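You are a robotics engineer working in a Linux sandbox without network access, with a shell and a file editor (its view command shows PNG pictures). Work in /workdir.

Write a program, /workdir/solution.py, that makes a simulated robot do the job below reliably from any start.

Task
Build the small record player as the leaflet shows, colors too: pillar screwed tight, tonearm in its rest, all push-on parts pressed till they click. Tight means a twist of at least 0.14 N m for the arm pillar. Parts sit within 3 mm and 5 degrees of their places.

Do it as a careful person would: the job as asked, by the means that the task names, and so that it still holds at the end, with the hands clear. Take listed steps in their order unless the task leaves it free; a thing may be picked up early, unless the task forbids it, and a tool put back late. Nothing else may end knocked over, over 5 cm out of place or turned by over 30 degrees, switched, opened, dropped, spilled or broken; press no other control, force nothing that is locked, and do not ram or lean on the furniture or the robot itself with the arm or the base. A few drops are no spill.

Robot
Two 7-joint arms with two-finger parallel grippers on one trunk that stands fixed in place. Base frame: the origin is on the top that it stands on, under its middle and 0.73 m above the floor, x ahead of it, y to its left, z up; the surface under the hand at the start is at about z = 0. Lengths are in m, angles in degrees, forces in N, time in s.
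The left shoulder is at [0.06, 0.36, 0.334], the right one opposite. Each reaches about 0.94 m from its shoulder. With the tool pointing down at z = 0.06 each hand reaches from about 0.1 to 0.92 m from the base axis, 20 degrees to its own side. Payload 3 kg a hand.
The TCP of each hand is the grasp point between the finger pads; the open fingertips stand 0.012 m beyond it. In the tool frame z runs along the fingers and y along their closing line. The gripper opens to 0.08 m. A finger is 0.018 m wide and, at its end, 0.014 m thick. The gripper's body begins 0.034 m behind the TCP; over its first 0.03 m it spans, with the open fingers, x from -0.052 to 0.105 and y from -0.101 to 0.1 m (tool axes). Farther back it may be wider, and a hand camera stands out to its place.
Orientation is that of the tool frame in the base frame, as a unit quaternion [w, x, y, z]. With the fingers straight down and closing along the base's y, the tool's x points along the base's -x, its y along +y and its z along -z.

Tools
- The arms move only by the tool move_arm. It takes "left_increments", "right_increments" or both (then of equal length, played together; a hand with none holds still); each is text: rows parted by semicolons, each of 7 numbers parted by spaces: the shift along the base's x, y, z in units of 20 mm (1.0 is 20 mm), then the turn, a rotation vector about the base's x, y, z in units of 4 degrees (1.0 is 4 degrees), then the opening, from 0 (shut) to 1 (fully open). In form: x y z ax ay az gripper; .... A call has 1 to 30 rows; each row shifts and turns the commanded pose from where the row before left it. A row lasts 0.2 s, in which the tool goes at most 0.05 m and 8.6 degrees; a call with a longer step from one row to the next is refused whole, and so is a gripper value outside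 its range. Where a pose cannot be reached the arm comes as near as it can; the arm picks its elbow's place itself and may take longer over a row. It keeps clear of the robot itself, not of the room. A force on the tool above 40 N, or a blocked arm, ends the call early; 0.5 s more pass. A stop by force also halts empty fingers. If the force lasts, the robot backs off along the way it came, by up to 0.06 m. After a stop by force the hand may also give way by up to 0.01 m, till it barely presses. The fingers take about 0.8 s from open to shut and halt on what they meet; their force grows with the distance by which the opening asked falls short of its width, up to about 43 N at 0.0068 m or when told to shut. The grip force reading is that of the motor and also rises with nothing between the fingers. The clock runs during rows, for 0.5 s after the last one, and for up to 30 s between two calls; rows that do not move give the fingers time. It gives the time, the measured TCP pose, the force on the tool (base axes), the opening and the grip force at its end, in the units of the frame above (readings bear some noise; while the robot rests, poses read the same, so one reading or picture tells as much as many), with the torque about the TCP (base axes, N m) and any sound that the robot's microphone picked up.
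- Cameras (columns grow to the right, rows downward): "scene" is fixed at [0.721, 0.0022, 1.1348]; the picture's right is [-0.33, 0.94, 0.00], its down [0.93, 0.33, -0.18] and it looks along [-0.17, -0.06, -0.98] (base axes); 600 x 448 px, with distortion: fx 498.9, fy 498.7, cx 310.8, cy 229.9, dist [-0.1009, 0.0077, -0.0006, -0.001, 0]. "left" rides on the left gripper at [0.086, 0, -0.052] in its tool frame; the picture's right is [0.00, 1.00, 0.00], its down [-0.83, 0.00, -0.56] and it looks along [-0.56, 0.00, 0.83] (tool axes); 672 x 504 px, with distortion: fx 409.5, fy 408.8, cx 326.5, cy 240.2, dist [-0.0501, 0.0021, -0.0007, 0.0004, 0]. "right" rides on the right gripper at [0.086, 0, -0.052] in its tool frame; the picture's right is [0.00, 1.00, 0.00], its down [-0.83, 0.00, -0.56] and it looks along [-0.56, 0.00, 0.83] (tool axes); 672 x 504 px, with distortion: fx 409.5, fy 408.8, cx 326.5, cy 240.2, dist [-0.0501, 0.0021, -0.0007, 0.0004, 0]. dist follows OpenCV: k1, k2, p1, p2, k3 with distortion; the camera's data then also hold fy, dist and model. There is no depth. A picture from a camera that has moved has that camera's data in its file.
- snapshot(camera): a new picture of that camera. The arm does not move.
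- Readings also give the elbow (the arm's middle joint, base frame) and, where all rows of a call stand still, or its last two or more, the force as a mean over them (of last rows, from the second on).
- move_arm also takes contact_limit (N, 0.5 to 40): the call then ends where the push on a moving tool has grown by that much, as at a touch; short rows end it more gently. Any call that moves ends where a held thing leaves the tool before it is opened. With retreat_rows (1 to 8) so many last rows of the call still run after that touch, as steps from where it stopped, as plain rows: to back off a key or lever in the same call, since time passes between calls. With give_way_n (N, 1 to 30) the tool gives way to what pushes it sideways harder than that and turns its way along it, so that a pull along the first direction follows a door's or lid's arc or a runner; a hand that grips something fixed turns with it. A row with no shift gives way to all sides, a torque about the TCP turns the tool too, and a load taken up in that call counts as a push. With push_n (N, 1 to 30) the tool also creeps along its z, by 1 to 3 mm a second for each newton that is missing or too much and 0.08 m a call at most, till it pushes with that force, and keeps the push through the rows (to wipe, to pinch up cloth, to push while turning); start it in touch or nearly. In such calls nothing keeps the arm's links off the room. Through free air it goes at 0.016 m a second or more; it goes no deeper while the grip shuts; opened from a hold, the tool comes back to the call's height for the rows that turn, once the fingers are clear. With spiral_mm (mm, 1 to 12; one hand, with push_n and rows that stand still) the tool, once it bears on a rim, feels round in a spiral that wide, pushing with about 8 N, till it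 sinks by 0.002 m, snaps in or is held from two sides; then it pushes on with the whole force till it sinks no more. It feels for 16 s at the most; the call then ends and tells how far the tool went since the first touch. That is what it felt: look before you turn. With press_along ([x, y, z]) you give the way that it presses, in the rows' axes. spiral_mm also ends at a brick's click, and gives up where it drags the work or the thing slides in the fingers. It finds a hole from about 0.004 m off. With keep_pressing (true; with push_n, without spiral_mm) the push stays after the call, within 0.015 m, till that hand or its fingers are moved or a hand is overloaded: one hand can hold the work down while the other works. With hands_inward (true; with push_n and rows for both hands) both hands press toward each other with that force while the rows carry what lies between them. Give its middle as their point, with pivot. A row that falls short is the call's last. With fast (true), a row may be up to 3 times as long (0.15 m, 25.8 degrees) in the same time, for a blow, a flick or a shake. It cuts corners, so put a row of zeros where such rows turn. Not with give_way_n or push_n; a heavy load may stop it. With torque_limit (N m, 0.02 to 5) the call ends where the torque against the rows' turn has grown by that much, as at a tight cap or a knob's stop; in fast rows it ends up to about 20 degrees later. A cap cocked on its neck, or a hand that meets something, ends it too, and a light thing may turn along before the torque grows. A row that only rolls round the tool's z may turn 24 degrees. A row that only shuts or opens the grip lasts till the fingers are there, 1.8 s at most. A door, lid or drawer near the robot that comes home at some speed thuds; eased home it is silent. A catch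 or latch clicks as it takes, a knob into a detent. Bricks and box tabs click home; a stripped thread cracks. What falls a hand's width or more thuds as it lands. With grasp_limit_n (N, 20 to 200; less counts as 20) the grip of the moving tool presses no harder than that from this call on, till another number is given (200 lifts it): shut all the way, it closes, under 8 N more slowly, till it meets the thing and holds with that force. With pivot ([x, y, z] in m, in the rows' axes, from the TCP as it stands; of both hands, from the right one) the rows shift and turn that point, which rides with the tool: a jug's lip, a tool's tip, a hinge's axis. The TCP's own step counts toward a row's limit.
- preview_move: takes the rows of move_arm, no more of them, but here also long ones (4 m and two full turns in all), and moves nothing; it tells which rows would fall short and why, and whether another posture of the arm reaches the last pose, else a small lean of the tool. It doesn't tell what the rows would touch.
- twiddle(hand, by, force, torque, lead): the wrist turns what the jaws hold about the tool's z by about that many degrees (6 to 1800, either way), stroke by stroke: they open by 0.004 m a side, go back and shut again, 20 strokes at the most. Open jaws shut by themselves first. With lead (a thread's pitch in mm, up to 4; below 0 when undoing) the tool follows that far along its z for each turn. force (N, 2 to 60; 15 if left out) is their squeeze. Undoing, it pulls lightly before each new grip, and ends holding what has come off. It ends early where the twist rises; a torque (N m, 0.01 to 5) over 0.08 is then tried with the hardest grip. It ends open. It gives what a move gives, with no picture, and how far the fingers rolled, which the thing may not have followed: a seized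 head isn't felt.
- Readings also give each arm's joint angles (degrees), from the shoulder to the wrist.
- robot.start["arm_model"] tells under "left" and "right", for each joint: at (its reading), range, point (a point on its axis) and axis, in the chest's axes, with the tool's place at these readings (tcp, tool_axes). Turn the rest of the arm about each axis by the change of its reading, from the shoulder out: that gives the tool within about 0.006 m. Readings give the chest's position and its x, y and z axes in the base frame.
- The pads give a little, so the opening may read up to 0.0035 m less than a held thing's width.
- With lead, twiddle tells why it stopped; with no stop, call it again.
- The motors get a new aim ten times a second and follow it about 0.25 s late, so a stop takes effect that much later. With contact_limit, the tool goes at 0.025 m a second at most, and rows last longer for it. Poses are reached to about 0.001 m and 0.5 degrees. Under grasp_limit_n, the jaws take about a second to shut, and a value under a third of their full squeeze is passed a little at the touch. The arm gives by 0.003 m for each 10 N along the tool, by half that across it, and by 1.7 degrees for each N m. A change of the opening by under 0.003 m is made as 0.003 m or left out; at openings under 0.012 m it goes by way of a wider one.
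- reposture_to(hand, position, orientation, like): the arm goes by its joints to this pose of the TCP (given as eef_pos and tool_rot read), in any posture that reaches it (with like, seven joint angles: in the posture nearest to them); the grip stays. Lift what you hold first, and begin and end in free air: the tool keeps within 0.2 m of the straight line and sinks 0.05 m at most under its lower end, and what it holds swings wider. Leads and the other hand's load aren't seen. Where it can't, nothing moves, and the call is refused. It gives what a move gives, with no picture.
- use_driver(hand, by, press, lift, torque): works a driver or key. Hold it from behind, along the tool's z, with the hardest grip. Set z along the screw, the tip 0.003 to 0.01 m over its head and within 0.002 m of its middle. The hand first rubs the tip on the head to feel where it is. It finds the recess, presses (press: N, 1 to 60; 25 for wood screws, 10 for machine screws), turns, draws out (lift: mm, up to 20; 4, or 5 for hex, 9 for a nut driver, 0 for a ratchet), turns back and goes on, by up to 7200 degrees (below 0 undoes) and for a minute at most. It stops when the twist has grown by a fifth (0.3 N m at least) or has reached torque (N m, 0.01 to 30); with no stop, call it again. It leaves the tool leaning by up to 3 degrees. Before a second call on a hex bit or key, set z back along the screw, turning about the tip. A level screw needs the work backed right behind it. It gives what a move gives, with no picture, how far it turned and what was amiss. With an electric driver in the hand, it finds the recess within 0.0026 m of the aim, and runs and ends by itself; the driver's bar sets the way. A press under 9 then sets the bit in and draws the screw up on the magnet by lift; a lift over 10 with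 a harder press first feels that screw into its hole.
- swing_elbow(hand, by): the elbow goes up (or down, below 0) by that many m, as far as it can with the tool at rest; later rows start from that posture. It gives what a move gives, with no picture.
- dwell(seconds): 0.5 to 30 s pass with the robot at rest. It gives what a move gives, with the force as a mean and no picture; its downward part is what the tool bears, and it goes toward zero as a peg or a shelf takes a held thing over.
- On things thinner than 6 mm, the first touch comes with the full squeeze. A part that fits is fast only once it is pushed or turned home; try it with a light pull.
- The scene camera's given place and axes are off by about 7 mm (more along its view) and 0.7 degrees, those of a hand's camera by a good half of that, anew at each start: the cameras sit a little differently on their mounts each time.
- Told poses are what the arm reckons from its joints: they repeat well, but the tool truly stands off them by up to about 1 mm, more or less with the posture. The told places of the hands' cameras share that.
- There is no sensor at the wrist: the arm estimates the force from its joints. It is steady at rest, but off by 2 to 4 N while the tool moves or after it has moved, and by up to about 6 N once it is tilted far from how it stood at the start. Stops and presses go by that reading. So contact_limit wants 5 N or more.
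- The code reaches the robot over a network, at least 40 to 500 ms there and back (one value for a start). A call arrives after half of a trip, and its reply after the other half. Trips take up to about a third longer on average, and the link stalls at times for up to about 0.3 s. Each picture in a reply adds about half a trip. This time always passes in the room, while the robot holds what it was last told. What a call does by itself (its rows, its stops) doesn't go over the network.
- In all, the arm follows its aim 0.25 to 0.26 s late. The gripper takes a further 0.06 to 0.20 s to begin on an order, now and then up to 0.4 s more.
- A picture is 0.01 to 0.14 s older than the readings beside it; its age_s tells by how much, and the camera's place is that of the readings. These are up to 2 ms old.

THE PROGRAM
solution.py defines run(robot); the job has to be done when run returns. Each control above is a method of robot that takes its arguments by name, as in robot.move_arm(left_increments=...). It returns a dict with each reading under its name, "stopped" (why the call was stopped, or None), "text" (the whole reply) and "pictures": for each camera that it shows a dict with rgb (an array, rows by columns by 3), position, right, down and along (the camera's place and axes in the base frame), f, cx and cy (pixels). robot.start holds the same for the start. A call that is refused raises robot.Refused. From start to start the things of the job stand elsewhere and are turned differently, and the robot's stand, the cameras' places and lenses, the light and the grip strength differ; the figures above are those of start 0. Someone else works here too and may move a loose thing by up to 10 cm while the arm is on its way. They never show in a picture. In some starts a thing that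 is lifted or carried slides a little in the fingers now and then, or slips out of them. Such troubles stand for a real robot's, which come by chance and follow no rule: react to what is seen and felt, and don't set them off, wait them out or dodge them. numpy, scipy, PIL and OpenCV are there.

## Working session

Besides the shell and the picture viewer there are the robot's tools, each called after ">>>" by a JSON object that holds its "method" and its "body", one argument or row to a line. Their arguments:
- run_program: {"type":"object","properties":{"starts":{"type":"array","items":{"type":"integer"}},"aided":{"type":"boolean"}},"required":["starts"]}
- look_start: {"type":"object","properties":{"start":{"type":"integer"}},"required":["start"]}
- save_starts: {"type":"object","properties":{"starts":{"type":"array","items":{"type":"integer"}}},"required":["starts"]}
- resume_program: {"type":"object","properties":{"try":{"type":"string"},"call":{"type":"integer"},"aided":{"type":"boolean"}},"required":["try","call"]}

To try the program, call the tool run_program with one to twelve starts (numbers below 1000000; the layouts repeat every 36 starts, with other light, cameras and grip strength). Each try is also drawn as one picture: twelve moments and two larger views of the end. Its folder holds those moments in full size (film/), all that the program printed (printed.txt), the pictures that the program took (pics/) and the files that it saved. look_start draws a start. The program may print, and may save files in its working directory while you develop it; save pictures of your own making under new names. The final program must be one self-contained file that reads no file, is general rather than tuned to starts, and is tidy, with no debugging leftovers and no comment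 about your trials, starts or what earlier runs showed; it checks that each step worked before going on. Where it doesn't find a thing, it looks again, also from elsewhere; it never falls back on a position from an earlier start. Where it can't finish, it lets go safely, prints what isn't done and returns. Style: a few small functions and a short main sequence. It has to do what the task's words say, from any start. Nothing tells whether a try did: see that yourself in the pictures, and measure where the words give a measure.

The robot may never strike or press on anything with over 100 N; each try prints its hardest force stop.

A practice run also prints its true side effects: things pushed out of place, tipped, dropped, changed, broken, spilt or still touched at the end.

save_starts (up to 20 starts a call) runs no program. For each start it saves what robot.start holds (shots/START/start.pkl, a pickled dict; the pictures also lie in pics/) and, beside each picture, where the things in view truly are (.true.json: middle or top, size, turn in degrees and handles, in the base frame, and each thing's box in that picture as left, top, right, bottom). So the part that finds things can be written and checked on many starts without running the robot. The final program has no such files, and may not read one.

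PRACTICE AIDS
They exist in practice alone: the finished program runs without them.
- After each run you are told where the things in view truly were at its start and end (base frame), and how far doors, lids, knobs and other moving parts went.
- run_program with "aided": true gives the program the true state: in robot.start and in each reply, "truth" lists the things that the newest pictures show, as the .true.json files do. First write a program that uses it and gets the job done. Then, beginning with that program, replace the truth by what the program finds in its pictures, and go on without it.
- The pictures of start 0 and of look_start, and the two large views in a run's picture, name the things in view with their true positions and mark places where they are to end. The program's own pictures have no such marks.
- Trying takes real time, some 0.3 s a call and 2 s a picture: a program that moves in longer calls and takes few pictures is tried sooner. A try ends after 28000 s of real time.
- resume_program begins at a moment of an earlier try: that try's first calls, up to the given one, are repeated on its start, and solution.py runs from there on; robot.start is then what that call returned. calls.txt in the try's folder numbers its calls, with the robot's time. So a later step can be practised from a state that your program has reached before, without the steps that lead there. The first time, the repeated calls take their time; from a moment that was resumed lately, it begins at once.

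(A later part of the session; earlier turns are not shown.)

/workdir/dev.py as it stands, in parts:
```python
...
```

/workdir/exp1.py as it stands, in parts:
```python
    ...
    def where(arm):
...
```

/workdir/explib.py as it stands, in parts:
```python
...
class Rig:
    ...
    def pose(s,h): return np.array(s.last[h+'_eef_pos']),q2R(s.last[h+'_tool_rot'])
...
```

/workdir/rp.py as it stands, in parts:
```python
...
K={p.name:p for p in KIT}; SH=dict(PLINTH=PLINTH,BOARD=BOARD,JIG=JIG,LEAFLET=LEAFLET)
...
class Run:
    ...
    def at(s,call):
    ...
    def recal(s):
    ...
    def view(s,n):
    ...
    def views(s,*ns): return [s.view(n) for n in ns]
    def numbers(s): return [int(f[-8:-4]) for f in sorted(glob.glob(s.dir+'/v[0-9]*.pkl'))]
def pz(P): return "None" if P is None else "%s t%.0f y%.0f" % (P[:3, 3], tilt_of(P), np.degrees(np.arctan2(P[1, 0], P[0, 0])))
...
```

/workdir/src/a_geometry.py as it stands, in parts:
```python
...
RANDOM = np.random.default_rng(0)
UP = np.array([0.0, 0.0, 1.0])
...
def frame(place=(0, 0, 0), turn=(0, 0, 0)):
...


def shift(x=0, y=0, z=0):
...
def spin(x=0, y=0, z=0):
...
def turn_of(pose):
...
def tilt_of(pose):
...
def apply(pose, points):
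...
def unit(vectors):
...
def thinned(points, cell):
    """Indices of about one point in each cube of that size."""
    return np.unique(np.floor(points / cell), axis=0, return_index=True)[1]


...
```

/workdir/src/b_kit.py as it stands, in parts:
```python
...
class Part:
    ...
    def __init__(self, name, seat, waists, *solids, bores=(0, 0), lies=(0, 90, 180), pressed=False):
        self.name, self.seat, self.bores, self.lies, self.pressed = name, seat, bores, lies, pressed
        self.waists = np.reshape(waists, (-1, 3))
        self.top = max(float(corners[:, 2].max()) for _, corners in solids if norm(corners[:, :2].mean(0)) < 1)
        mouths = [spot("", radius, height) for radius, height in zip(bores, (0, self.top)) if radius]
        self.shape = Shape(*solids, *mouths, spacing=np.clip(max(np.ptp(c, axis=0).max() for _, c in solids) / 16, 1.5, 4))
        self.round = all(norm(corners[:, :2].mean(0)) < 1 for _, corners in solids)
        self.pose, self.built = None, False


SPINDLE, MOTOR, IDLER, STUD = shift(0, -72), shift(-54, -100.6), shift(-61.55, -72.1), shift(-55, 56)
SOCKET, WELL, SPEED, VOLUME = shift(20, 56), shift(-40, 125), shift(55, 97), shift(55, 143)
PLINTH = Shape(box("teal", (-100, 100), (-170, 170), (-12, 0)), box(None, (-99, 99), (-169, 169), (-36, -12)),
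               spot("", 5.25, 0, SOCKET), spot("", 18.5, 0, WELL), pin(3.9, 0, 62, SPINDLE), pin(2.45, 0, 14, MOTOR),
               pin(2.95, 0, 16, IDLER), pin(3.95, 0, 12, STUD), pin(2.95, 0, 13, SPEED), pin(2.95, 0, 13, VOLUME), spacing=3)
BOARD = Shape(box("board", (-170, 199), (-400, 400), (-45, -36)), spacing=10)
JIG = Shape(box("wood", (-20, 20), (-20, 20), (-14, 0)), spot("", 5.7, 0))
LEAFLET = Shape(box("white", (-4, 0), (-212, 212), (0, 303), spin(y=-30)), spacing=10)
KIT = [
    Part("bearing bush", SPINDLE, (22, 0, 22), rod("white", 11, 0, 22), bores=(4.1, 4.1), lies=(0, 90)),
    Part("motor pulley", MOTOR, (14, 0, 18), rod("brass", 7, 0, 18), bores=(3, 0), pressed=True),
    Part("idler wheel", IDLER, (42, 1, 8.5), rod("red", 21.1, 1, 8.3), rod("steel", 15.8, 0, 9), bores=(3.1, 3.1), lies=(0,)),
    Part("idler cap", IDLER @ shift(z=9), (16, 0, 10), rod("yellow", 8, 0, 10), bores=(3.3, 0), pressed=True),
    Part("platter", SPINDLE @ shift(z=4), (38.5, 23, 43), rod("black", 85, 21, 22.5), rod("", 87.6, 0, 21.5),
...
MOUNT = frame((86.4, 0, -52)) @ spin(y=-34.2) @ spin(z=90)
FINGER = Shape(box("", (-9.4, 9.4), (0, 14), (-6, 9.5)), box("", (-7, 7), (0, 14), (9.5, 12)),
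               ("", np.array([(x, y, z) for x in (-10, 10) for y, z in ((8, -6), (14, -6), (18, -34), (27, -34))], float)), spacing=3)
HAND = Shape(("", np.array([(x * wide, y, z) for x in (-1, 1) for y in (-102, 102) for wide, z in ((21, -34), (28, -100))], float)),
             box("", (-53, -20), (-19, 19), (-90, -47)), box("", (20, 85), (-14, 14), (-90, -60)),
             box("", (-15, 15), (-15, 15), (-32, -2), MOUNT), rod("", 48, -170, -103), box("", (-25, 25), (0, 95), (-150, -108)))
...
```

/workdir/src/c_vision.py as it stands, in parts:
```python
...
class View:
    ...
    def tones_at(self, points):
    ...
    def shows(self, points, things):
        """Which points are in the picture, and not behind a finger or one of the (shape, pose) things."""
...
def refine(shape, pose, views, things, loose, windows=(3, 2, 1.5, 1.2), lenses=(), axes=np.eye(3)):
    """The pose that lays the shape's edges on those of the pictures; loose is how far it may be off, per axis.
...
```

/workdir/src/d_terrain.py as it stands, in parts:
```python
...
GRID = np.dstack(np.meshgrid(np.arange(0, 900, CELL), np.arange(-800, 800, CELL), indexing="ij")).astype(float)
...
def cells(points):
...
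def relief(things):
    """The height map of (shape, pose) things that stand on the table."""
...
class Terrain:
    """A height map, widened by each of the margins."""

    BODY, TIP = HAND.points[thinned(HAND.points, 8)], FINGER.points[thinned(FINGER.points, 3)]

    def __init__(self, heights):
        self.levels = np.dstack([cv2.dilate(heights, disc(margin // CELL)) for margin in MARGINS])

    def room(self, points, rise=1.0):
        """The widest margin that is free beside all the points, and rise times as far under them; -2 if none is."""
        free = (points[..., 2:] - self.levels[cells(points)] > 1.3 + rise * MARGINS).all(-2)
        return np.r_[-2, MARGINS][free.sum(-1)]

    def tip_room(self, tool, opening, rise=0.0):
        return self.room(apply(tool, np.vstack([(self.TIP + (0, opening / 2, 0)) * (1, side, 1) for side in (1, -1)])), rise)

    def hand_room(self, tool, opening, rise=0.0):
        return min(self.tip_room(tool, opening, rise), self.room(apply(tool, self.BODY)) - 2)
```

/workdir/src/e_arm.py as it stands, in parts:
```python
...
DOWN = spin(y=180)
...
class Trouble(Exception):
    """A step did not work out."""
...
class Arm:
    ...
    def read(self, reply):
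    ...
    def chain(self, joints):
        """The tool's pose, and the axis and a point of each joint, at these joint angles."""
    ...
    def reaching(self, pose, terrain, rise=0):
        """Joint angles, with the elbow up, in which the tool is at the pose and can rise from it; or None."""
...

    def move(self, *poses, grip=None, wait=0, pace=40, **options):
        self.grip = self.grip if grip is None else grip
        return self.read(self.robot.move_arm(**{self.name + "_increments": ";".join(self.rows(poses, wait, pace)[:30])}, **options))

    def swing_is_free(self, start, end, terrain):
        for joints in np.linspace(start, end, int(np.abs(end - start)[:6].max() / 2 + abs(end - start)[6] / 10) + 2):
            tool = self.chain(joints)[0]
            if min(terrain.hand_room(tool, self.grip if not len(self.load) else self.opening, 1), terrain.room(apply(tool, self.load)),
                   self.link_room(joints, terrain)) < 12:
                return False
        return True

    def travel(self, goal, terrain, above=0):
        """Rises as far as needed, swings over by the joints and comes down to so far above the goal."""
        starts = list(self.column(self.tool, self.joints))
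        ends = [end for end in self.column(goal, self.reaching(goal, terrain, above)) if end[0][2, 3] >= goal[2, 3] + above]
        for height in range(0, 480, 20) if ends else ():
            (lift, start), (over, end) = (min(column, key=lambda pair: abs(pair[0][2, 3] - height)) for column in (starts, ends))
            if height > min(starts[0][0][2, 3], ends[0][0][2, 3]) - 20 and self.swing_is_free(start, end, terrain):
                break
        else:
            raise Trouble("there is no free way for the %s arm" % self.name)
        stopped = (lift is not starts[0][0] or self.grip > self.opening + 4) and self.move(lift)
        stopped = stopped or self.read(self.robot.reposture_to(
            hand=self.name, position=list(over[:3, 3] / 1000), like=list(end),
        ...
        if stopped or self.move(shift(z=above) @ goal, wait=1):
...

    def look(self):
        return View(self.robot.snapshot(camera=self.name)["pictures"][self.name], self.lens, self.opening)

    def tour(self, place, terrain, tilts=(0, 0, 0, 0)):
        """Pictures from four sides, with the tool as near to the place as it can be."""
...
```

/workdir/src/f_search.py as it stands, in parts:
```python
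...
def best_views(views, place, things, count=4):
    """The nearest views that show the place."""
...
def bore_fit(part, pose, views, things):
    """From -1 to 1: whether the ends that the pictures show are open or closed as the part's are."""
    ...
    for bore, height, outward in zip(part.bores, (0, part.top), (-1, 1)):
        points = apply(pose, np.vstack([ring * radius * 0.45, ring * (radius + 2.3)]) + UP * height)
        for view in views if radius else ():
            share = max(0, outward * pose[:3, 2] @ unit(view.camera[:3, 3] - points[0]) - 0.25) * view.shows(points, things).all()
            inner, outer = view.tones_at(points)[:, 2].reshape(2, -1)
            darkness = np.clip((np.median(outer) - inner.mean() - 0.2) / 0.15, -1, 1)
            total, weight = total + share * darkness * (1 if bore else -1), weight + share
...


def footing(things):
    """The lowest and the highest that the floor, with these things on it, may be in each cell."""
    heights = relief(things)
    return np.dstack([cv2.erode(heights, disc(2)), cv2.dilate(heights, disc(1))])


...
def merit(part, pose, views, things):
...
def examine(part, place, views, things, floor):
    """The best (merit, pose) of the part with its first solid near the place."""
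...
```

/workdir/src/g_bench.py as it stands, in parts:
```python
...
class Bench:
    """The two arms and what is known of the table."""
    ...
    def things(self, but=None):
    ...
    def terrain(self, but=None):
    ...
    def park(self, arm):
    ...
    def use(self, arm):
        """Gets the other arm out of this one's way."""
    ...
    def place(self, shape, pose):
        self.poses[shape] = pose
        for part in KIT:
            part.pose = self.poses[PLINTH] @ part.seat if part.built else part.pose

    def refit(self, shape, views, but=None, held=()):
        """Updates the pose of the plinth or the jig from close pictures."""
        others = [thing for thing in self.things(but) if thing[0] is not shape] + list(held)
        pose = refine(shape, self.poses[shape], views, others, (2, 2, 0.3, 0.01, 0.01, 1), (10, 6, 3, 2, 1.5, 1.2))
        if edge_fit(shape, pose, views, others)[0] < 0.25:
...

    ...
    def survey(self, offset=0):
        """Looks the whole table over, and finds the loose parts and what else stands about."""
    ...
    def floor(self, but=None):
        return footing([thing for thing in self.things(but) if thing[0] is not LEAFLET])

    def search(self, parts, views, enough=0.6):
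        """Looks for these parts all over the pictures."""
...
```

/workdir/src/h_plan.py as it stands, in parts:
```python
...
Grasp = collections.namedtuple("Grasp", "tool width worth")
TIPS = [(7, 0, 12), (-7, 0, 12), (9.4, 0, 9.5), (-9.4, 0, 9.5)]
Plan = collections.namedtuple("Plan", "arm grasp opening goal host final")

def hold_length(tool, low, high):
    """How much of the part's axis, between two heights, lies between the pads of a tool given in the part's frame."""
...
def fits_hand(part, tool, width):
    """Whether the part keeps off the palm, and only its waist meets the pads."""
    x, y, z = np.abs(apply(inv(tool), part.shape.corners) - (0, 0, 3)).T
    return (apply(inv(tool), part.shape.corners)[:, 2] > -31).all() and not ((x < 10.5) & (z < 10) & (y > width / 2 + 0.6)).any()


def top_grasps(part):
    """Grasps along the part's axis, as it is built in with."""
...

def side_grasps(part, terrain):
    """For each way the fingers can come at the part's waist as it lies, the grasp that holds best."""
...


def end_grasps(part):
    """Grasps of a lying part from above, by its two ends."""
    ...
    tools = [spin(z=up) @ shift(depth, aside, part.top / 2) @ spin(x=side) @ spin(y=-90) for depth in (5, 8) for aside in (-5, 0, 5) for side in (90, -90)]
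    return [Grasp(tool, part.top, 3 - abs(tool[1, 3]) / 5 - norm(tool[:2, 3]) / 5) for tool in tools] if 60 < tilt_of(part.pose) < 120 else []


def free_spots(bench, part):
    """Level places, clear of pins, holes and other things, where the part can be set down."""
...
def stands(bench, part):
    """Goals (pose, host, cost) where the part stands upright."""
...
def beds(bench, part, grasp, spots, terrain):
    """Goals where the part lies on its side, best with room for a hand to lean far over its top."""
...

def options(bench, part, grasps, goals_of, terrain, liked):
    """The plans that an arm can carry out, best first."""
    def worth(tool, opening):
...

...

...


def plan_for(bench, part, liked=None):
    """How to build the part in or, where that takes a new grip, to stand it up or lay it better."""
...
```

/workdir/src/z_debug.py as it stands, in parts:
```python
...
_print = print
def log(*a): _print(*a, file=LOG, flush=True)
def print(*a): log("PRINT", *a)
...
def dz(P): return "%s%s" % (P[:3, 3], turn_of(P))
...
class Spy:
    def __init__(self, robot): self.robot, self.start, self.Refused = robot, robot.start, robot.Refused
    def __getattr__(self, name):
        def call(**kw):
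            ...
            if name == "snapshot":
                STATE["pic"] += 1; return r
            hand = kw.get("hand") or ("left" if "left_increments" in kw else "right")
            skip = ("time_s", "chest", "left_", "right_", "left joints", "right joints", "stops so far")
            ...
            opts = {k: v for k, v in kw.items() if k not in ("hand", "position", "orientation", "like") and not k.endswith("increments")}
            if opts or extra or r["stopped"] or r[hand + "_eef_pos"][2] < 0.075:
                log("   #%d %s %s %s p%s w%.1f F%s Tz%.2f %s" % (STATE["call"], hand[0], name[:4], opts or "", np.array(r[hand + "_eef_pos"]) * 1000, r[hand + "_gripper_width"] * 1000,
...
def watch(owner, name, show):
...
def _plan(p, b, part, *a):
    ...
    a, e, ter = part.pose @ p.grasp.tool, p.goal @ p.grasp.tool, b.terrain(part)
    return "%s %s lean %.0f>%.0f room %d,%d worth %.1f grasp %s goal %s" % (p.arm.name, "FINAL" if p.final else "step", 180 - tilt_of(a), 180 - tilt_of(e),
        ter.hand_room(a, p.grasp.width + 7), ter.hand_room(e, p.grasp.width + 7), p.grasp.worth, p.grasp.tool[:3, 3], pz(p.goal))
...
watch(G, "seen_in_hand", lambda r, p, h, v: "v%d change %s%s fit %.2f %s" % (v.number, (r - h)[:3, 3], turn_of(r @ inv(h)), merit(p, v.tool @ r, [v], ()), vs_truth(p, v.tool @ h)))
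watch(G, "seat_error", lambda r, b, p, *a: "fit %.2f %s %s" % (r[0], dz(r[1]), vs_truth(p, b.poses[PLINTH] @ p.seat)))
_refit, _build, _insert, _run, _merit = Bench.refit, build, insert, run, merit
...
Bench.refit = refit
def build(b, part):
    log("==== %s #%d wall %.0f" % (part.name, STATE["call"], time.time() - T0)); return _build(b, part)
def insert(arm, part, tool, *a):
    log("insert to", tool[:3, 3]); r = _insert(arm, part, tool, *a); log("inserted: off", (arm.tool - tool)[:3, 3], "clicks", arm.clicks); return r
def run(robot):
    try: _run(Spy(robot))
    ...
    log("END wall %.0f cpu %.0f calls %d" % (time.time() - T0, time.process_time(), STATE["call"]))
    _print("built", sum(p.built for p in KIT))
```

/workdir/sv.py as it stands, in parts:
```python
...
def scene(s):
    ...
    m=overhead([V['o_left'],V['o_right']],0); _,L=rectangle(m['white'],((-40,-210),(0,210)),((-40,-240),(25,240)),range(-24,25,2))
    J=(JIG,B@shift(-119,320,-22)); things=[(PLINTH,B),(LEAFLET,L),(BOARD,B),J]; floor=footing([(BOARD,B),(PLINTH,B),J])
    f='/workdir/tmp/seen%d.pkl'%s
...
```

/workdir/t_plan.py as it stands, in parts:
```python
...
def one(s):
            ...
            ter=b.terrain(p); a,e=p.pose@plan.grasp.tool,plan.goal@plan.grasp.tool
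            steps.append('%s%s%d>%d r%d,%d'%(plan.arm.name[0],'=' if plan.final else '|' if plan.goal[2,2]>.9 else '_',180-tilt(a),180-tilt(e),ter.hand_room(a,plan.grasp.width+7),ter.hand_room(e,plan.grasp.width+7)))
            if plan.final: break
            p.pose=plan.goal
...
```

```bash
cd /workdir; cat > t2.py <<'EOF'
from rp import *
r=Run('013_start0'); b=r.at(515); p=K['arm pillar']; plan=plan_for(b,p,b.arms[0]); a=plan.arm; ter=b.terrain(p)
S=p.pose@plan.grasp.tool; E=plan.goal@plan.grasp.tool
for z in (80,):
    s=shift(z=126-S[2,3])@S; e=shift(z=126-E[2,3])@E
    j0=a.reaching(s,ter); j1=a.reaching(e,ter); print(j0,j1)
    for t in np.linspace(0,1,9):
        T,_,an=a.chain(j0+(j1-j0)*t); print(T[:3,3],'lean %.0f'%(180-tilt_of(T)),'elbow',an[3],'wrist',an[5])
EOF
export OMP_NUM_THREADS=1 OPENBLAS_NUM_THREADS=1; python t2.py; grep -a REFUSED runs/013_start0/log.txt | cut -c1-700; tail -3 runs/013_start0/calls.txt
```

```text
[  24.69   39.53    3.16   90.63   18.41   65.01 -196.03] [ 14.1   68.88   4.59  52.48  31.66 128.93  31.47]
[611.07  16.28 126.03] lean 23 elbow [298.58 245.49 525.34] wrist [604.35  81.6  341.06]
[604.13  21.83 116.36] lean 30 elbow [311.79 246.16 508.02] wrist [624.16  87.33 330.5 ]
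[596.35  27.72 109.71] lean 37 elbow [324.05 247.81 490.  ] wrist [642.91  94.49 319.3 ]
[588.14  34.21 106.06] lean 44 elbow [335.26 250.38 471.33] wrist [660.49 103.04 307.52]
[579.88  41.63 105.29] lean 51 elbow [345.35 253.82 452.11] wrist [676.8  112.95 295.23]
[571.87  50.29 107.19] lean 58 elbow [354.23 258.04 432.4 ] wrist [691.75 124.15 282.52]
[564.37  60.55 111.51] lean 64 elbow [361.85 263.   412.29] wrist [705.25 136.57 269.44]
[557.56  72.73 117.92] lean 71 elbow [368.14 268.59 391.86] wrist [717.21 150.14 256.09]
[551.58  87.11 126.04] lean 78 elbow [373.05 274.75 371.2 ] wrist [727.55 164.78 242.54]
   REFUSED reposture_to {'hand': 'left', 'position': [np.float64(0.5513278020242335), np.float64(0.08705256318635546), np.float64(0.1266503461251523)], 'like': [np.float64(13.75193590641721), np.float64(68.57692485253813), np.float64(5.36125709705349), np.float64(52.90042527112631), np.float64(30.92543627318749), np.float6 it found no way there; nothing moved
520 946.0 s snapshot
521 947.3 s move_arm
522 948.4 s move_arm
```

```bash
cd /workdir; python - <<'EOF'
def sub(f,*pairs):
    s=open(f).read()
    for a,b in zip(pairs[::2],pairs[1::2]):
        assert s.count(a)==1,(f,a,s.count(a)); s=s.replace(a,b)
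    open(f,'w').write(s)
open('ed.py','w').write('''def sub(f,*pairs):
    f='/workdir/src/'+f if '/' not in f else f
    s=open(f).read()
    for a,b in zip(pairs[::2],pairs[1::2]):
        assert s.count(a)==1,(f,a,s.count(a)); s=s.replace(a,b)
    open(f,'w').write(s)
def cut(f,start,end,new):
    f='/workdir/src/'+f if '/' not in f else f
    s=open(f).read(); assert s.count(start)==1,(start,s.count(start)); i=s.index(start); j=s.index(end,i+1) if end else len(s)
    open(f,'w').write(s[:i]+new+s[j:])
''')
from ed import *
sub('d_terrain.py','''    BODY, TIP = HAND.points[thinned(HAND.points, 8)], FINGER.points[thinned(FINGER.points, 3)]
''','''    BODY = HAND.points[thinned(HAND.points, np.where(HAND.points[:, 2:] > -36, 4, 9))]
    TIP = FINGER.points[thinned(FINGER.points, 3)]
''')
cut('d_terrain.py','    def tip_room',None,'''    def hand_room(self, tool, opening, rise=0.0):
        tips = self.room(apply(tool, np.vstack([(self.TIP + (0, opening / 2, 0)) * (1, side, 1) for side in (1, -1)])), rise)
        return tips if tips < 0 else min(tips, self.room(apply(tool, self.BODY)) - 2)
''')
sub('a_geometry.py','''    return np.unique(np.floor(points / cell), axis=0, return_index=True)[1]''','''    return np.unique(np.floor(points / cell) * cell, axis=0, return_index=True)[1]''')
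cut('e_arm.py','    def move(self','    def swing_is_free','''    def move(self, *poses, grip=None, wait=0, pace=40, **options):
        """Goes through the poses, at most so many mm a row; returns why it was stopped, if it was."""
        self.grip = self.grip if grip is None else grip
        rows = self.rows(poses, wait, pace)
        for start in range(0, len(rows), 30):
            if self.read(self.robot.move_arm(**{self.name + "_increments": ";".join(rows[start:start + 30])}, **options)):
                return self.reply["stopped"]

    def off(self, pose):
        return norm((self.tool - pose)[:3, 3]) + norm(turn_of(self.tool @ inv(pose)))

    def swing(self, pose, joints):
        try:
            return self.read(self.robot.reposture_to(hand=self.name, position=list(pose[:3, 3] / 1000), like=list(joints), orientation=list(
                Rotation.from_matrix(pose[:3, :3]).as_quat(scalar_first=True))))
        except self.robot.Refused:
            return self.move(*(self.chain(between)[0] for between in np.linspace(self.joints, joints, 24)[1:-1]), pose)

''')
cut('e_arm.py','        stopped = (lift is not','    def look','''        if lift is not starts[0][0] or abs(self.grip - self.opening) > 4 and not len(self.load):
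            self.check(self.move(lift, pace=20), lift)
        self.check(self.swing(over, end), over)
        if self.off(shift(z=above) @ goal) > 3:
            self.check(self.move(shift(z=above) @ goal, pace=20, wait=1), shift(z=above) @ goal)

    def check(self, stopped, pose):
        if stopped or self.off(pose) > 12:
            raise Trouble("the %s arm did not get where it was sent: %s" % (self.name, stopped))

''')
sub('e_arm.py','terrain.hand_room(tool, self.grip if not len(self.load) else self.opening, 1)','terrain.hand_room(tool, self.opening if len(self.load) else self.grip, 1)')
sub('f_search.py','''        points = apply(pose, np.vstack([ring * radius * 0.45, ring * (radius + 2.3)]) + UP * height)''',
'''        points = apply(pose, np.vstack([ring * (radius + 2.3), ring * radius * 0.3, ring * radius * 0.7]) + UP * height)''',
'''            inner, outer = view.tones_at(points)[:, 2].reshape(2, -1)
            darkness = np.clip((np.median(outer) - inner.mean() - 0.2) / 0.15, -1, 1)''',
'''            outer, inner = np.split(view.tones_at(points)[:, 2], [len(ring)])
            darkness = np.clip((np.median(outer) - np.sort(inner)[:4].mean() - 0.25) / 0.15, -1, 1)''',
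'''def footing(things):
    """The lowest and the highest that the floor, with these things on it, may be in each cell."""
    heights = relief(things)
''','''def footing(heights):
    """The lowest and the highest that the floor of this height map may be in each cell."""
''')
sub('g_bench.py','''        return footing([thing for thing in self.things(but) if thing[0] is not LEAFLET])''',
'''        heights = relief([thing for thing in self.things(but) if thing[0] is not LEAFLET])
        return footing(heights - 13 * (norm(GRID - self.poses[JIG][:2, 3], axis=-1) < 4))''',
'''        for part in KIT:
            part.pose = part.pose if part.built else None
        self.search([part for part in KIT if not part.built], views)
''','''        for part in KIT:
            if part.pose is not None and not part.built and merit(part, part.pose, best_views(views, part.centre, ()), self.things(part)) < 0.75:
                part.pose = None
        self.search(KIT, views)
''')
sub('b_kit.py','''        self.pose, self.built = None, False
''','''        self.pose, self.built = None, False

    @property
    def centre(self):
        return apply(self.pose, self.shape.balls[0][0])
''')
sub('/workdir/sv.py','floor=footing([(BOARD,B),(PLINTH,B),J])','floor=footing(relief([(BOARD,B),(PLINTH,B),J]))')
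sub('h_plan.py','''    x, y, z = np.abs(apply(inv(tool), part.shape.corners) - (0, 0, 3)).T
    return (apply(inv(tool), part.shape.corners)[:, 2] > -31).all() and not ((x < 10.5) & (z < 10) & (y > width / 2 + 0.6)).any()''',
'''    x, y, z = apply(inv(tool), part.shape.corners).T
    return z.min() > -31 and not ((np.abs(x) < 11.5) & (z < 13) & (np.abs(y) > width / 2 + 0.6)).any()''')
cut('h_plan.py','def side_grasps','def end_grasps','''def ease(terrain, tool, width):
    """What the room round the open hand and its lean are worth."""
    room = terrain.hand_room(tool, width + 7) if tool[2, 2] < -0.15 else -2
    return 2 * np.log2(1 + room) - max(0, 125 - tilt_of(tool)) / 6 if room >= 0 else -np.inf


def side_grasps(part, terrain, step, laying):
    """For each way the fingers can come at the part's waist, the best grasp with which it can be stood up, or laid down."""
    (width, low, high), rise, grasps = part.waists[-1], part.pose[2, :3], []
    level = np.degrees(np.arctan2(rise[1], rise[0]))
    yaws = [yaw for yaw in range(0, 360, step) if abs(rise[2]) > 0.7 or abs(np.sin(np.radians(yaw))) < 0.45]
    for tilt in (tilt for tilt in range(-162, 163, 6) if (abs(tilt) > 15 if laying else abs(tilt) < 80)):
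        tools = [shift(aside, 0, height) @ DOWN @ spin(y=tilt) @ shift(z=-3)
                 for aside, height in itertools.product(np.arange(-8, 9, 2), np.arange(low - 5, high + 7, 2))]
        held = [(min(hold_length(tool, low, high), 14) / 2, tool) for tool in tools if fits_hand(part, tool, width) and (
            (apply(tool, TIPS)[:, 0] * np.sign(tool[0, 2])).max() < width / 2 - 1.6 if laying else apply(tool, TIPS)[:, 2].min() > low + 1.6)]
        held = [(worth + 0.05 * (tool[2, 3] - abs(tool[0, 3])), tool) for worth, tool in held if worth >= 2.5]
        for yaw in yaws if held else ():
            turned = [Grasp(spin(z=level + yaw) @ tool, width, worth) for worth, tool in held[::1 + len(held) // 40]]
            grasps.append(max(turned, key=lambda grasp: grasp.worth + ease(terrain, part.pose @ grasp.tool, width)))
    return grasps


''')
sub('h_plan.py','''    return [Grasp(tool, part.top, 3 - abs(tool[1, 3]) / 5 - norm(tool[:2, 3]) / 5) for tool in tools] if 60 < tilt_of(part.pose) < 120 else []''',
'''    return [Grasp(tool, part.top, 3 - norm(tool[:2, 3]) / 3) for tool in tools if 60 < tilt_of(part.pose) < 120 and part.top < 30]''')
cut('h_plan.py','def options(',None,'''def best_plan(bench, part, grasps, goals_of, terrain, whim):
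    """The best plan that an arm can carry out, with so much of chance in the choice; or None."""
    known, ranked = {}, []

    def once(tool, what, find):
        key = (tool[:3] * (50, 50, 50, 2)).round().astype(int).tobytes(), what
        known[key] = known[key] if key in known else find()
        return known[key]

    def reached(arm, tool):
        return once(tool, arm, lambda: arm.reaching(tool, terrain, 60) is not None)

    for grasp in grasps:
        start = part.pose @ grasp.tool
        taking = grasp.worth + ease(terrain, start, grasp.width) + RANDOM.normal(0, whim)
        arms = [arm for arm in bench.arms if taking > -np.inf and reached(arm, start)]
        for goal, host, cost in goals_of(grasp) if arms else ():
            end = goal @ grasp.tool
            value = taking + once(end, grasp.width, lambda: ease(terrain, end, grasp.width) + RANDOM.normal(0, whim)) - cost
            value -= norm(end[:2, 3] - start[:2, 3]) / 150 + norm(end[:3, :3] - start[:3, :3]) / 3
            ranked += [(value - (norm(start[:3, 3] - arm.anchors[0]) + norm(end[:3, 3] - arm.anchors[0])) / 150, arm, grasp, goal, host)
                       for arm in arms if value > -np.inf]
    for _, arm, grasp, goal, host in sorted(ranked, key=first, reverse=True)[:600]:
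        if reached(arm, goal @ grasp.tool):
            opening = grasp.width + 7 + min(terrain.hand_room(part.pose @ grasp.tool, grasp.width + 7), 8)
            return Plan(arm, grasp, min(opening, 80), goal, host)


def plan_for(bench, part, whim=0):
    """How to build the part in or, where that takes a new grip, to stand it up or lay it better."""
    terrain, seat = bench.terrain(part), bench.poses[PLINTH] @ part.seat
    seats = [(shift(z=drop) @ seat @ spin(z=yaw), PLINTH, 3 * drop ** 0.5) for drop in ((0,) if part.pressed else (0, 3, 6, 9))
             for yaw in range(0, 360, 15 if part.round else 180 if part.name == "arm rest" else 360)]
    upright, spots = stands(bench, part), free_spots(bench, part)
    plan = best_plan(bench, part, top_grasps(part), lambda grasp: seats, terrain, whim)
    for step in (20, 5):
        plan = plan or best_plan(bench, part, side_grasps(part, terrain, step, False), lambda grasp: upright, terrain, whim)
        if plan is None and tilt_of(part.pose) > 45:
            grasps = side_grasps(part, terrain, step, True) + end_grasps(part)
            plan = best_plan(bench, part, grasps, lambda grasp: beds(bench, part, grasp, spots, terrain), terrain, whim)
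    return plan
''')
sub('h_plan.py','"arm grasp opening goal host final"','"arm grasp opening goal host"')
sub('/workdir/t_plan.py',"'=' if plan.final else","'=' if plan.host is PLINTH else","if plan.final: break","if plan.host is PLINTH: break",
 "steps.append('%s%s%d>%d r%d,%d'%(","steps.append('%s%s%d>%d r%d,%d w%.0f'%(","ter.hand_room(e,plan.grasp.width+7)))","ter.hand_room(e,plan.grasp.width+7),plan.grasp.worth))")
EOF
cat > t2.py <<'EOF'
from rp import *
r=Run('013_start0'); r.recal(); b=r.at(114); p=K['motor pulley']; V=r.views(105,108,111,114); th=b.things(p)
f,P=examine(p,p.centre,V,th,b.floor(p)); F=refine(p.shape,P@shift(z=18)@spin(x=180),V,th,(2,2,.7,.02,.02,8))
for P in (P,F): print(pz(P),bore_fit(p,P,V,th),merit(p,P,V,th))
for call,name in ((142,'motor pulley'),(199,'idler cap'),(102+12,'motor pulley'),(418,'arm rest'),(515,'arm pillar')):
    b=r.at(call); p=K[name]; ter=b.terrain(p); t0=time.time(); pl=plan_for(b,p)
    a,e=p.pose@pl.grasp.tool,pl.goal@pl.grasp.tool
    print(name,pz(p.pose),'->',pz(pl.goal),'lean %.0f>%.0f'%(180-tilt_of(a),180-tilt_of(e)),ter.hand_room(a,pl.grasp.width+7),ter.hand_room(e,pl.grasp.width+7),pl.grasp.worth,'%.0fs'%(time.time()-t0))
r=Run('013_start43'); r.recal(); b=r.at(520); p=K['arm rest']; V=r.views(*[n for n in r.numbers() if 519<n<536][:4]); print([v.number for v in V])
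f,P=examine(p,apply(b.poses[JIG],(0,0,17)),V,b.things(p),b.floor(p)); print(f,pz(inv(b.poses[JIG])@P))
EOF
export OMP_NUM_THREADS=1 OPENBLAS_NUM_THREADS=1; python t2.py
```

```text
[ 640.77 -390.26   15.23] t90 y153 0.38865027659440476 1.2373448875936623
[ 651.62 -404.74   15.1 ] t90 y-104 -0.37990518056997075 1.0816319774115717
motor pulley [ 511.24 -199.99   62.34] t180 y93 -> [ 538.22 -184.78   51.18] t90 y90 lean 66>24 12 12 5.25195768489224 16s
idler cap [ 402.76 -459.31    1.03] t0 y5 -> [ 386.2  -184.89   44.09] t0 y150 lean 18>18 0 22 3.889011026600515 2s
motor pulley [ 651.44 -404.28   15.38] t90 y136 -> [ 511.23 -200.8    44.17] t0 y90 lean 24>66 12 12 5.77397867781498 2s
arm rest [460.75 381.38   7.53] t90 y-116 -> [517.04 -49.79  51.97] t90 y90 lean 11>6 2 12 4.235142446204611 4s
arm pillar [589.78  24.81  22.56] t90 y151 -> [ 541.16 -139.79   44.1 ] t0 y150 lean 48>42 6 22 8.16110213286778 2s
[523, 526, 529, 532]
0.9321036679066377 [ -1.47   0.74 -12.21] t0 y168
```

```bash
cd /workdir; cat > src/i_skills.py <<'EOF'


# ---------------------------------------------------------------- handling a part

def look_around(bench, part, arm):
    return bench.use(arm).tour(np.r_[part.centre[:2], apply(part.pose, part.shape.corners)[:, 2].max() + 45], bench.terrain())


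def locate(bench, part):
    """Takes the part's pose from close pictures."""
    views = look_around(bench, part, bench.arms[int(part.centre[1] < 0)])
    part.fit, part.pose = examine(part, part.centre, views, bench.things(part), bench.floor(part))
    if part.fit < 0.7:
        part.pose = None
        bench.search([part], views, 0.95)
        raise Trouble("the %s is not where it was" % part.name)


def seen_in_hand(part, held, view):
    """The part's pose in the tool's frame, as the hand's camera shows it."""
    pose = refine(part.shape, view.tool @ held, [view], (), (3, 0.1, 3, 0.1, 8, 2), (12, 8, 5, 3, 2, 1.5), axes=view.tool[:3, :3])
    return inv(view.tool) @ pose


def slide(part, seen, view):
    """By how many mm the part has moved across the line of sight since it was seen so in the hand."""
    before, now = (apply(pose, part.shape.corners) - MOUNT[:3, 3] for pose in (seen, seen_in_hand(part, seen, view)))
    return (norm(unit(now) - unit(before), axis=1) * norm(before, axis=1)).mean()


def pick(bench, part, plan):
    """Grips the part, and returns its pose in the tool's frame."""
    arm, tool = bench.use(plan.arm), part.pose @ plan.grasp.tool
    before = tool @ shift(z=-min(20, 60 * abs(tool[2, 1])))
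    arm.grip = plan.opening
    arm.travel(before, bench.terrain(), 35)
    view, things = arm.look(), bench.things(part)
    if view.shows(apply(part.pose, part.shape.corners), things).mean() > 0.5 and merit(part, part.pose, [view], things) < 0.3:
        raise Trouble("the %s has moved" % part.name)
    arm.move(shift(z=8) @ before, before, tool, wait=1, pace=4, contact_limit=9)
    if arm.off(tool) > 4:
        raise Trouble("the hand met something on its way to the %s" % part.name)
    arm.move(grip=0, wait=1)
    if abs(arm.opening + 1 - plan.grasp.width) > 3:
        raise Trouble("the fingers did not get the %s" % part.name)
    miss = inv(arm.tool) @ tool
    return shift(y=-miss[1, 3]) @ miss @ inv(plan.grasp.tool)


def hover(bench, arm, tool):
    """Carries what the hand holds to a little above the goal and all that is under it."""
    terrain, load = bench.terrain(), apply(tool, arm.load)
    arm.travel(tool, terrain, max(0, (terrain.levels[cells(load)][:, 2] - load[:, 2]).max()) + 12)


def gap(arm, tool):
    return arm.tool[2, 3] - tool[2, 3]


def lower(arm, tool, feel=2):
    """Comes straight down on the goal until it is there or touches; feels for the way in if it touches too early."""
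    arm.move(shift(z=gap(arm, tool)) @ tool, wait=1)
    arm.move(tool, pace=2.5, wait=1, contact_limit=7)
    if gap(arm, tool) > feel:
        arm.move(wait=10, push_n=10, spiral_mm=4, press_along=[0, 0, -1])


def press(arm, tool, needs_click):
    """Presses harder and harder, until the tool is down or the part has clicked."""
    for force in (16, 26, 35):
        if not arm.clicks and (needs_click or gap(arm, tool) > 2):
            arm.move(shift(z=-gap(arm, tool) - force / 3 - 2) @ arm.tool, pace=0.8, contact_limit=force)


def screw_tight(arm):
    for _ in range(4):
        reply = arm.robot.twiddle(hand=arm.name, by=1800, force=15, torque=0.22, lead=2.5)
        arm.read(reply)
        if "rose to the torque" in reply["text"]:
            arm.clicks += 1
            return


def insert(arm, part, tool):
    """Feels the held part into its seat, and presses or screws it home."""
    arm.clicks, depth = 0, 11 if part.name == "arm pillar" else 3.5
    lower(arm, tool, depth)
    if part.name != "arm pillar" and gap(arm, tool) < 8:
        press(arm, tool, part.pressed)
    if gap(arm, tool) > depth + 0.5 and not arm.clicks:
        raise Trouble("the %s did not go onto its seat" % part.name)
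    if part.name == "arm pillar":
        screw_tight(arm)


def release(arm, opening):
    arm.move(grip=opening, wait=1)
    arm.load = arm.load[:0]
    arm.move(shift(z=35) @ arm.tool, pace=10)


def deliver(bench, part, plan, held):
    """Takes the held part to the goal of the plan; returns its pose there."""
    arm, goal = plan.arm, plan.goal
    seen = seen_in_hand(part, held, arm.look())
    hover(bench, arm, goal @ inv(held))
    view = arm.look()
    if arm.opening < plan.grasp.width - 6 or slide(part, seen, view) > 2.5:
        raise Trouble("the %s slid in the fingers" % part.name)
    if plan.host:
        place = inv(bench.poses[plan.host]) @ goal
        bench.refit(plan.host, [view], [(part.shape, view.tool @ held)])
        goal = bench.poses[plan.host] @ place
    if plan.host is PLINTH:
        insert(arm, part, goal @ inv(held))
    else:
        lower(arm, goal @ inv(held), 5 if plan.host else np.inf)
    return goal


def carry(bench, part, plan):
    """Moves the part as planned; puts it back if that goes wrong."""
    arm, held, pose = plan.arm, pick(bench, part, plan), part.pose
    arm.load, part.pose = apply(held, part.shape.corners), None
    try:
        pose = deliver(bench, part, plan, held)
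    except Trouble:
        if arm.opening > 4:
            hover(bench, arm, pose @ inv(held))
            lower(arm, pose @ inv(held), np.inf)
        raise
    finally:
        part.pose = pose
    release(arm, plan.grasp.width + 7)


def seat_error(bench, part, arm):
    """The part's pose from its seat, as close pictures show it."""
    views = look_around(bench, part, arm)
    bench.refit(PLINTH, views, [(part.shape, part.pose)], part)
    things, seat = bench.things(part), bench.poses[PLINTH] @ part.seat
    poses = [refine(part.shape, shift(z=rise) @ seat, views, things, (0.5, 0.5, 2, 1, 1, 3)) for rise in range(0, 16, 3)]
    part.fit, part.pose = max(((merit(part, pose, views, things), pose) for pose in poses), key=first)
    if part.fit < 0.55:
        raise Trouble("the %s is not on its seat" % part.name)
    return inv(seat) @ part.pose


def urge(bench, part, plan):
    """Screws the pillar on further, or presses on the top of any other part with the fingertips."""
    arm, seat = plan.arm, bench.poses[PLINTH] @ part.seat
    tool = shift(*part.pose[:3, 3]) @ frame(turn=turn_of(plan.goal @ plan.grasp.tool))
    if part.name == "arm pillar":
        arm.grip, tool = plan.grasp.width + 9, shift(z=plan.grasp.tool[2, 3]) @ tool
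    else:
        arm.grip, tool = 2.5 * part.bores[1] if part.round or part.bores[1] else 9, shift(z=part.shape.points[:, 2].max() + 12) @ tool
    arm.travel(tool, bench.terrain(), 20)
    lower(arm, tool, np.inf)
    if part.name == "arm pillar":
        screw_tight(arm)
    else:
        arm.clicks = 0
        press(arm, shift(z=seat[2, 3] - part.pose[2, 3]) @ tool, True)
    arm.move(shift(z=35) @ arm.tool, pace=10)


def settle(bench, part, plan):
    """Makes sure that the part is home."""
    for tries in range(3):
        error = seat_error(bench, part, plan.arm)
        home = norm(error[:3, 3]) < 2.3 and tilt_of(error) < 4
        if home and (plan.arm.clicks or tries or not part.pressed):
            part.built, part.pose = True, bench.poses[PLINTH] @ part.seat
            return
        urge(bench, part, plan)
    raise Trouble("the %s does not go home" % part.name)


def let_go(bench):
    """Sets down what a hand still holds, and lifts the hands off the table."""
    for arm in bench.arms:
        if len(arm.load) and arm.opening > 4:
            lower(arm, shift(z=-apply(arm.tool, arm.load)[:, 2].min()) @ arm.tool, np.inf)
        if arm.grip == 0 or arm.tool[2, 3] < 100:
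            release(arm, max(arm.grip, min(arm.opening + 7, 80)))


def build(bench, part):
    """Builds one part in; returns whether that worked."""
    setbacks = 0
    while not part.built and setbacks < 8:
        try:
            if part.pose is None:
                setbacks += 1
                bench.survey(40 * (-1) ** setbacks)
                continue
            locate(bench, part)
            plan = plan_for(bench, part, min(setbacks, 2.5))
            if plan is None:
                raise Trouble("there is no way to take the %s" % part.name)
            carry(bench, part, plan)
            if plan.host is PLINTH:
                settle(bench, part, plan)
            setbacks += 0.4
        except Trouble as trouble:
            print("Trying again:", trouble)
            setbacks += 1
            let_go(bench)
    return part.built


def run(robot):
    bench = Bench(robot)
    bench.survey()
    for part in KIT:
        if not build(bench, part):
            print("Not done:", part.name)
    for arm in bench.arms:
        bench.park(arm)
EOF
python - <<'EOF'
from ed import *
sub('g_bench.py','def refit(self, shape, views, but=None, held=()):','def refit(self, shape, views, held, but=None):','if thing[0] is not shape] + list(held)','if thing[0] is not shape] + held','(2, 2, 0.3, 0.01, 0.01, 1), (10, 6','(2, 2, 0.01, 0.01, 0.01, 1), (10, 6')
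sub('z_debug.py','"FINAL" if p.final else','"FINAL" if p.host is PLINTH else',
'''watch(G, "seat_error", lambda r, b, p, *a: "fit %.2f %s %s" % (r[0], dz(r[1]), vs''','''watch(G, "slide", lambda r, *a: "%.2f" % r)
watch(G, "seat_error", lambda r, b, p, *a: "fit %.2f %s %s" % (p.fit, dz(r), vs''',
'''def build(b, part):
''','''NEEDS = {"idler cap": ["idler wheel"], "record weight": ["platter"], "tonearm": ["arm pillar", "arm rest"], "counterweight": ["tonearm"], "pivot cap": ["tonearm"], "grille": ["speaker"]}
def build(b, part):
    if any(p.name in NEEDS.get(part.name, ()) and not p.built for p in KIT): return False
''',
'''def insert(arm, part, tool, *a):
    log("insert to", tool[:3, 3]); r = _insert(arm, part, tool, *a); log("inserted: off", (arm.tool - tool)[:3, 3], "clicks", arm.clicks); return r
''','''def insert(arm, part, tool, *a):
    log("insert to", tool[:3, 3]); r = _insert(arm, part, tool, *a); log("inserted: off", (arm.tool - tool)[:3, 3], "clicks", arm.clicks); return r
''',
'''self.robot, self.start, self.Refused = robot, robot.start, robot.Refused''','''self.robot, self.start, self.Refused = robot, robot.start, robot.Refused''',
'''or r[hand + "_eef_pos"][2] < 0.075:''','''or r[hand + "_finger_force"] > 30 and not STATE.get("held"):''',
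'''            return r
        return call''','''            STATE["held"] = r[hand + "_finger_force"] > 30
            return r
        return call''',
'''    _print("built", sum(p.built for p in KIT))''','''    if not all(p.built for p in KIT): _print("not built:", [p.name for p in KIT if not p.built])''')
EOF
sed -i 's/ | grep -v -E "^tour|.*\$" | sed/ | grep -v -E "^tour" | sed/' lg; cat lg | tail -1 | cut -c1-150; ./mk
```

```text
awk -v pat="$2" '/^====/{on=($0~pat)} (pat==""||on)' $f | grep -v -E "^tour" | sed -E 's/; the commanded pose.*//; s/ \((left|right) hand\)//; s/the f
1313 solution.py
```

>>> {"method": "run_program", "body": {
  "starts": [72,73,74,75,76,77,78,79,80,81,82,83],
  "aided": true
}}

```text
start 72: the simulator could not run this start; take another

start 73: the simulator could not run this start; take another

start 74: the simulator could not run this start; take another

start 75: the simulator could not run this start; take another

start 76: the program ran to its end; ended at 1846 s after 771 calls; force stops 1, the hardest at 42 N; side effects: none; picture: runs/014_start76/film.png
truly, at the start (base frame, m): idler wheel middle [0.673, -0.025, 0.014], turned 16.0 degrees; bearing bush middle [0.642, -0.159, 0.02], turned 8.0 degrees; player platter middle [0.452, -0.276, 0.031], turned 90.0 degrees; record weight middle [0.674, -0.382, 0.018], turned 155.0 degrees; kit tonearm middle [0.449, 0.249, 0.02], turned 91.0 degrees; counterweight middle [0.562, 0.435, 0.007], turned -119.0 degrees; speaker unit middle [0.445, 0.306, 0.022], turned -96.0 degrees; motor pulley middle [0.712, -0.282, 0.016], turned 132.0 degrees; arm pillar middle [0.704, 0.325, 0.022], turned -100.0 degrees; arm rest middle [0.355, 0.345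, 0.017], turned 104.0 degrees; pivot cap middle [0.631, 0.257, 0.016], turned 44.0 degrees; speaker grille middle [0.491, 0.414, 0.015], turned 37.0 degrees; ribbed knob middle [0.649, 0.132, 0.019], turned 148.0 degrees; ribbed knob middle [0.714, 0.203, 0.019], turned 111.0 degrees; player plinth middle [0.516, 0.0, 0.058], turned 90.0 degrees; brown project board middle [0.531, 0.0, 0.012], turned 90.0 degrees
truly, at the end (base frame, m): player platter middle [0.517, -0.072, 0.07], turned 83.0 degrees; record weight middle [0.517, -0.073, 0.101], turned 150.0 degrees; kit tonearm middle [0.505, 0.056, 0.085], turned 91.0 degrees; counterweight middle [0.43, 0.055, 0.088], turned -158.0 degrees; idler cap middle [0.444, -0.411, 0.006], turned -18.0 degrees; arm pillar middle [0.462, 0.056, 0.073], turned -47.0 degrees; arm rest middle [0.537, 0.056, 0.061], turned -90.0 degrees; pivot cap middle [0.462, 0.056, 0.098], turned 43.0 degrees; speaker grille middle [0.477, 0.125, 0.054], turned -14.0 degrees; ribbed knob middle [0.572, 0.097, 0.055], turned -141.0 degrees; ribbed knob middle [0.572, 0.143, 0.055], turned 106.0 degrees; address label middle [0.41, -0.51, 0.077], turned 90.0 degrees; red shorts middle [0.346, 0.579, 0.034], its own corners (two of the hem, then the upper outer ends) [[0.392, 0.569, 0.001], [0.383, 0.698, 0.001], [0.279, 0.697, 0.005], [0.253, 0.549, 0.002]], the middle of its top edge [0.326, 0.655, 0.001], 18% lying open; label feeder middle [0.384, -0.51, 0.04], turned 90.0 degrees; carton leaflet middle [0.191, -0.83, 0.135], turned 90.0 degrees; small brown carton right top flap middle [0.455, -0.71, 0.006], turned to -0.0 degrees (shut 90.0, open 0.0)
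truly, parts that move: small brown carton right top flap turns from 90 (shut) to 0 (open) degrees: -0 at the start, -0 to -0 on the way, -0 at the end
not built: ['idler cap']

start 77: the simulator could not run this start; take another

start 78: the simulator could not run this start; take another

start 79: the simulator could not run this start; take another

start 80: the simulator could not run this start; take another

start 81: the program ran to its end; ended at 2014 s after 842 calls; force stops 0; side effects: none; picture: runs/014_start81/film.png
truly, at the start (base frame, m): idler wheel middle [0.674, -0.137, 0.014], turned -128.0 degrees; bearing bush middle [0.651, -0.208, 0.02], turned 67.0 degrees; player platter middle [0.439, -0.297, 0.031], turned 90.0 degrees; record weight middle [0.645, -0.36, 0.018], turned 172.0 degrees; kit tonearm middle [0.447, 0.222, 0.02], turned 90.0 degrees; counterweight middle [0.686, 0.385, 0.016], turned -78.0 degrees; speaker unit middle [0.599, 0.464, 0.013], turned 66.0 degrees; motor pulley middle [0.569, -0.398, 0.016], turned 163.0 degrees; idler cap middle [0.659, -0.28, 0.014], turned 54.0 degrees; arm pillar middle [0.676, -0.002, 0.023], turned -104.0 degrees; arm rest middle [0.598, 0.329, 0.017], turned 6.0 degrees; pivot cap middle [0.435, 0.285, 0.016], turned -30.0 degrees; speaker grille middle [0.328, 0.292, 0.015], turned -27.0 degrees; ribbed knob middle [0.641, 0.222, 0.019], turned -73.0 degrees; ribbed knob middle [0.684, 0.278, 0.019], turned -6.0 degrees; player plinth middle [0.516, 0.0, 0.058], turned 90.0 degrees
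truly, at the end (base frame, m): player platter middle [0.516, -0.072, 0.07], turned -78.0 degrees; record weight middle [0.516, -0.072, 0.101], turned 166.0 degrees; kit tonearm middle [0.504, 0.056, 0.085], turned 91.0 degrees; counterweight middle [0.429, 0.055, 0.088], turned -70.0 degrees; speaker unit middle [0.476, 0.124, 0.044], turned 59.0 degrees; arm pillar middle [0.46, 0.056, 0.073], turned -40.0 degrees; arm rest middle [0.535, 0.056, 0.061], turned 90.0 degrees; pivot cap middle [0.46, 0.056, 0.098], turned -21.0 degrees; speaker grille middle [0.328, 0.292, 0.015], turned -27.0 degrees; ribbed knob middle [0.57, 0.097, 0.055], turned -70.0 degrees; ribbed knob middle [0.57, 0.143, 0.055], turned 0.0 degrees; address label middle [0.41, -0.51, 0.077], turned 90.0 degrees; red shorts middle [0.346, 0.579, 0.034], its own corners (two of the hem, then the upper outer ends) [[0.392, 0.569, 0.001], [0.383, 0.698, 0.001], [0.279, 0.697, 0.005], [0.253, 0.549, 0.002]], the middle of its top edge [0.326, 0.655, 0.001], 18% lying open; label feeder middle [0.384, -0.51, 0.04], turned 90.0 degrees; carton leaflet middle [0.191, -0.83, 0.135], turned 90.0 degrees; small brown carton back top flap middle [0.451, -0.74, 0.013], turned to 0.0 degrees (shut 90.0, open 0.0)
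truly, parts that move: small brown carton back top flap turns from 90 (shut) to 0 (open) degrees: 0 at the start, 0 to 0 on the way, 0 at the end
not built: ['grille']

start 82: the program ran to its end; ended at 1831 s after 689 calls; force stops 1, the hardest at 40 N; side effects: none; picture: runs/014_start82/film.png
truly, at the start (base frame, m): idler wheel middle [0.665, 0.043, 0.014], turned -94.0 degrees; bearing bush middle [0.53, -0.362, 0.012], turned 143.0 degrees; player platter middle [0.439, -0.247, 0.031], turned 90.0 degrees; record weight middle [0.661, -0.243, 0.018], turned -107.0 degrees; kit tonearm middle [0.704, 0.198, 0.02], turned 7.0 degrees; counterweight middle [0.632, 0.365, 0.016], turned -91.0 degrees; speaker unit middle [0.662, 0.426, 0.022], turned 143.0 degrees; motor pulley middle [0.677, -0.067, 0.016], turned 102.0 degrees; idler cap middle [0.378, -0.034, 0.014], turned -78.0 degrees; arm pillar middle [0.449, 0.334, 0.023], turned 81.0 degrees; arm rest middle [0.372, 0.4, 0.017], turned -62.0 degrees; pivot cap middle [0.393, 0.336, 0.016], turned 22.0 degrees; speaker grille middle [0.506, 0.409, 0.018], turned 7.0 degrees; ribbed knob middle [0.57, 0.292, 0.019], turned -13.0 degrees; ribbed knob middle [0.349, 0.317, 0.019], turned 125.0 degrees; player plinth middle [0.516, 0.05, 0.058], turned 90.0 degrees
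truly, at the end (base frame, m): player platter middle [0.515, -0.024, 0.07], turned 85.0 degrees; record weight middle [0.515, -0.025, 0.101], turned -100.0 degrees; kit tonearm middle [0.704, 0.198, 0.02], turned 7.0 degrees; counterweight middle [0.683, 0.377, 0.016], turned -80.0 degrees; arm pillar middle [0.458, 0.103, 0.073], turned -2.0 degrees; arm rest middle [0.373, 0.4, 0.017], turned -62.0 degrees; pivot cap middle [0.393, 0.336, 0.016], turned 22.0 degrees; speaker grille middle [0.472, 0.172, 0.054], turned 7.0 degrees; ribbed knob middle [0.567, 0.146, 0.055], turned -8.0 degrees; ribbed knob middle [0.566, 0.192, 0.055], turned 129.0 degrees; red shorts middle [0.346, 0.629, 0.034], its own corners (two of the hem, then the upper outer ends) [[0.392, 0.619, 0.001], [0.383, 0.748, 0.001], [0.279, 0.747, 0.005], [0.253, 0.599, 0.002]], the middle of its top edge [0.326, 0.705, 0.001], 18% lying open; address label middle [0.41, -0.46, 0.077], turned 90.0 degrees; carton leaflet middle [0.191, -0.78, 0.135], turned 90.0 degrees; label feeder middle [0.384, -0.46, 0.04], turned 90.0 degrees; small brown carton back top flap middle [0.451, -0.69, 0.013], turned to 0.0 degrees (shut 90.0, open 0.0); small brown carton back wall middle [0.54, -0.69, 0.013], turned to 178.0 degrees (shut 90.0, open 0.0)
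truly, parts that move: small brown carton back top flap turns from 90 (shut) to 0 (open) degrees: 0 at the start, 0 to 0 on the way, 0 at the end; small brown carton back wall turns from 90 (shut) to 0 (open) degrees: 178 at the start, 178 to 178 on the way, 178 at the end
not built: ['motor pulley', 'arm rest', 'tonearm', 'counterweight', 'pivot cap']

start 83: the simulator could not run this start; take another
```

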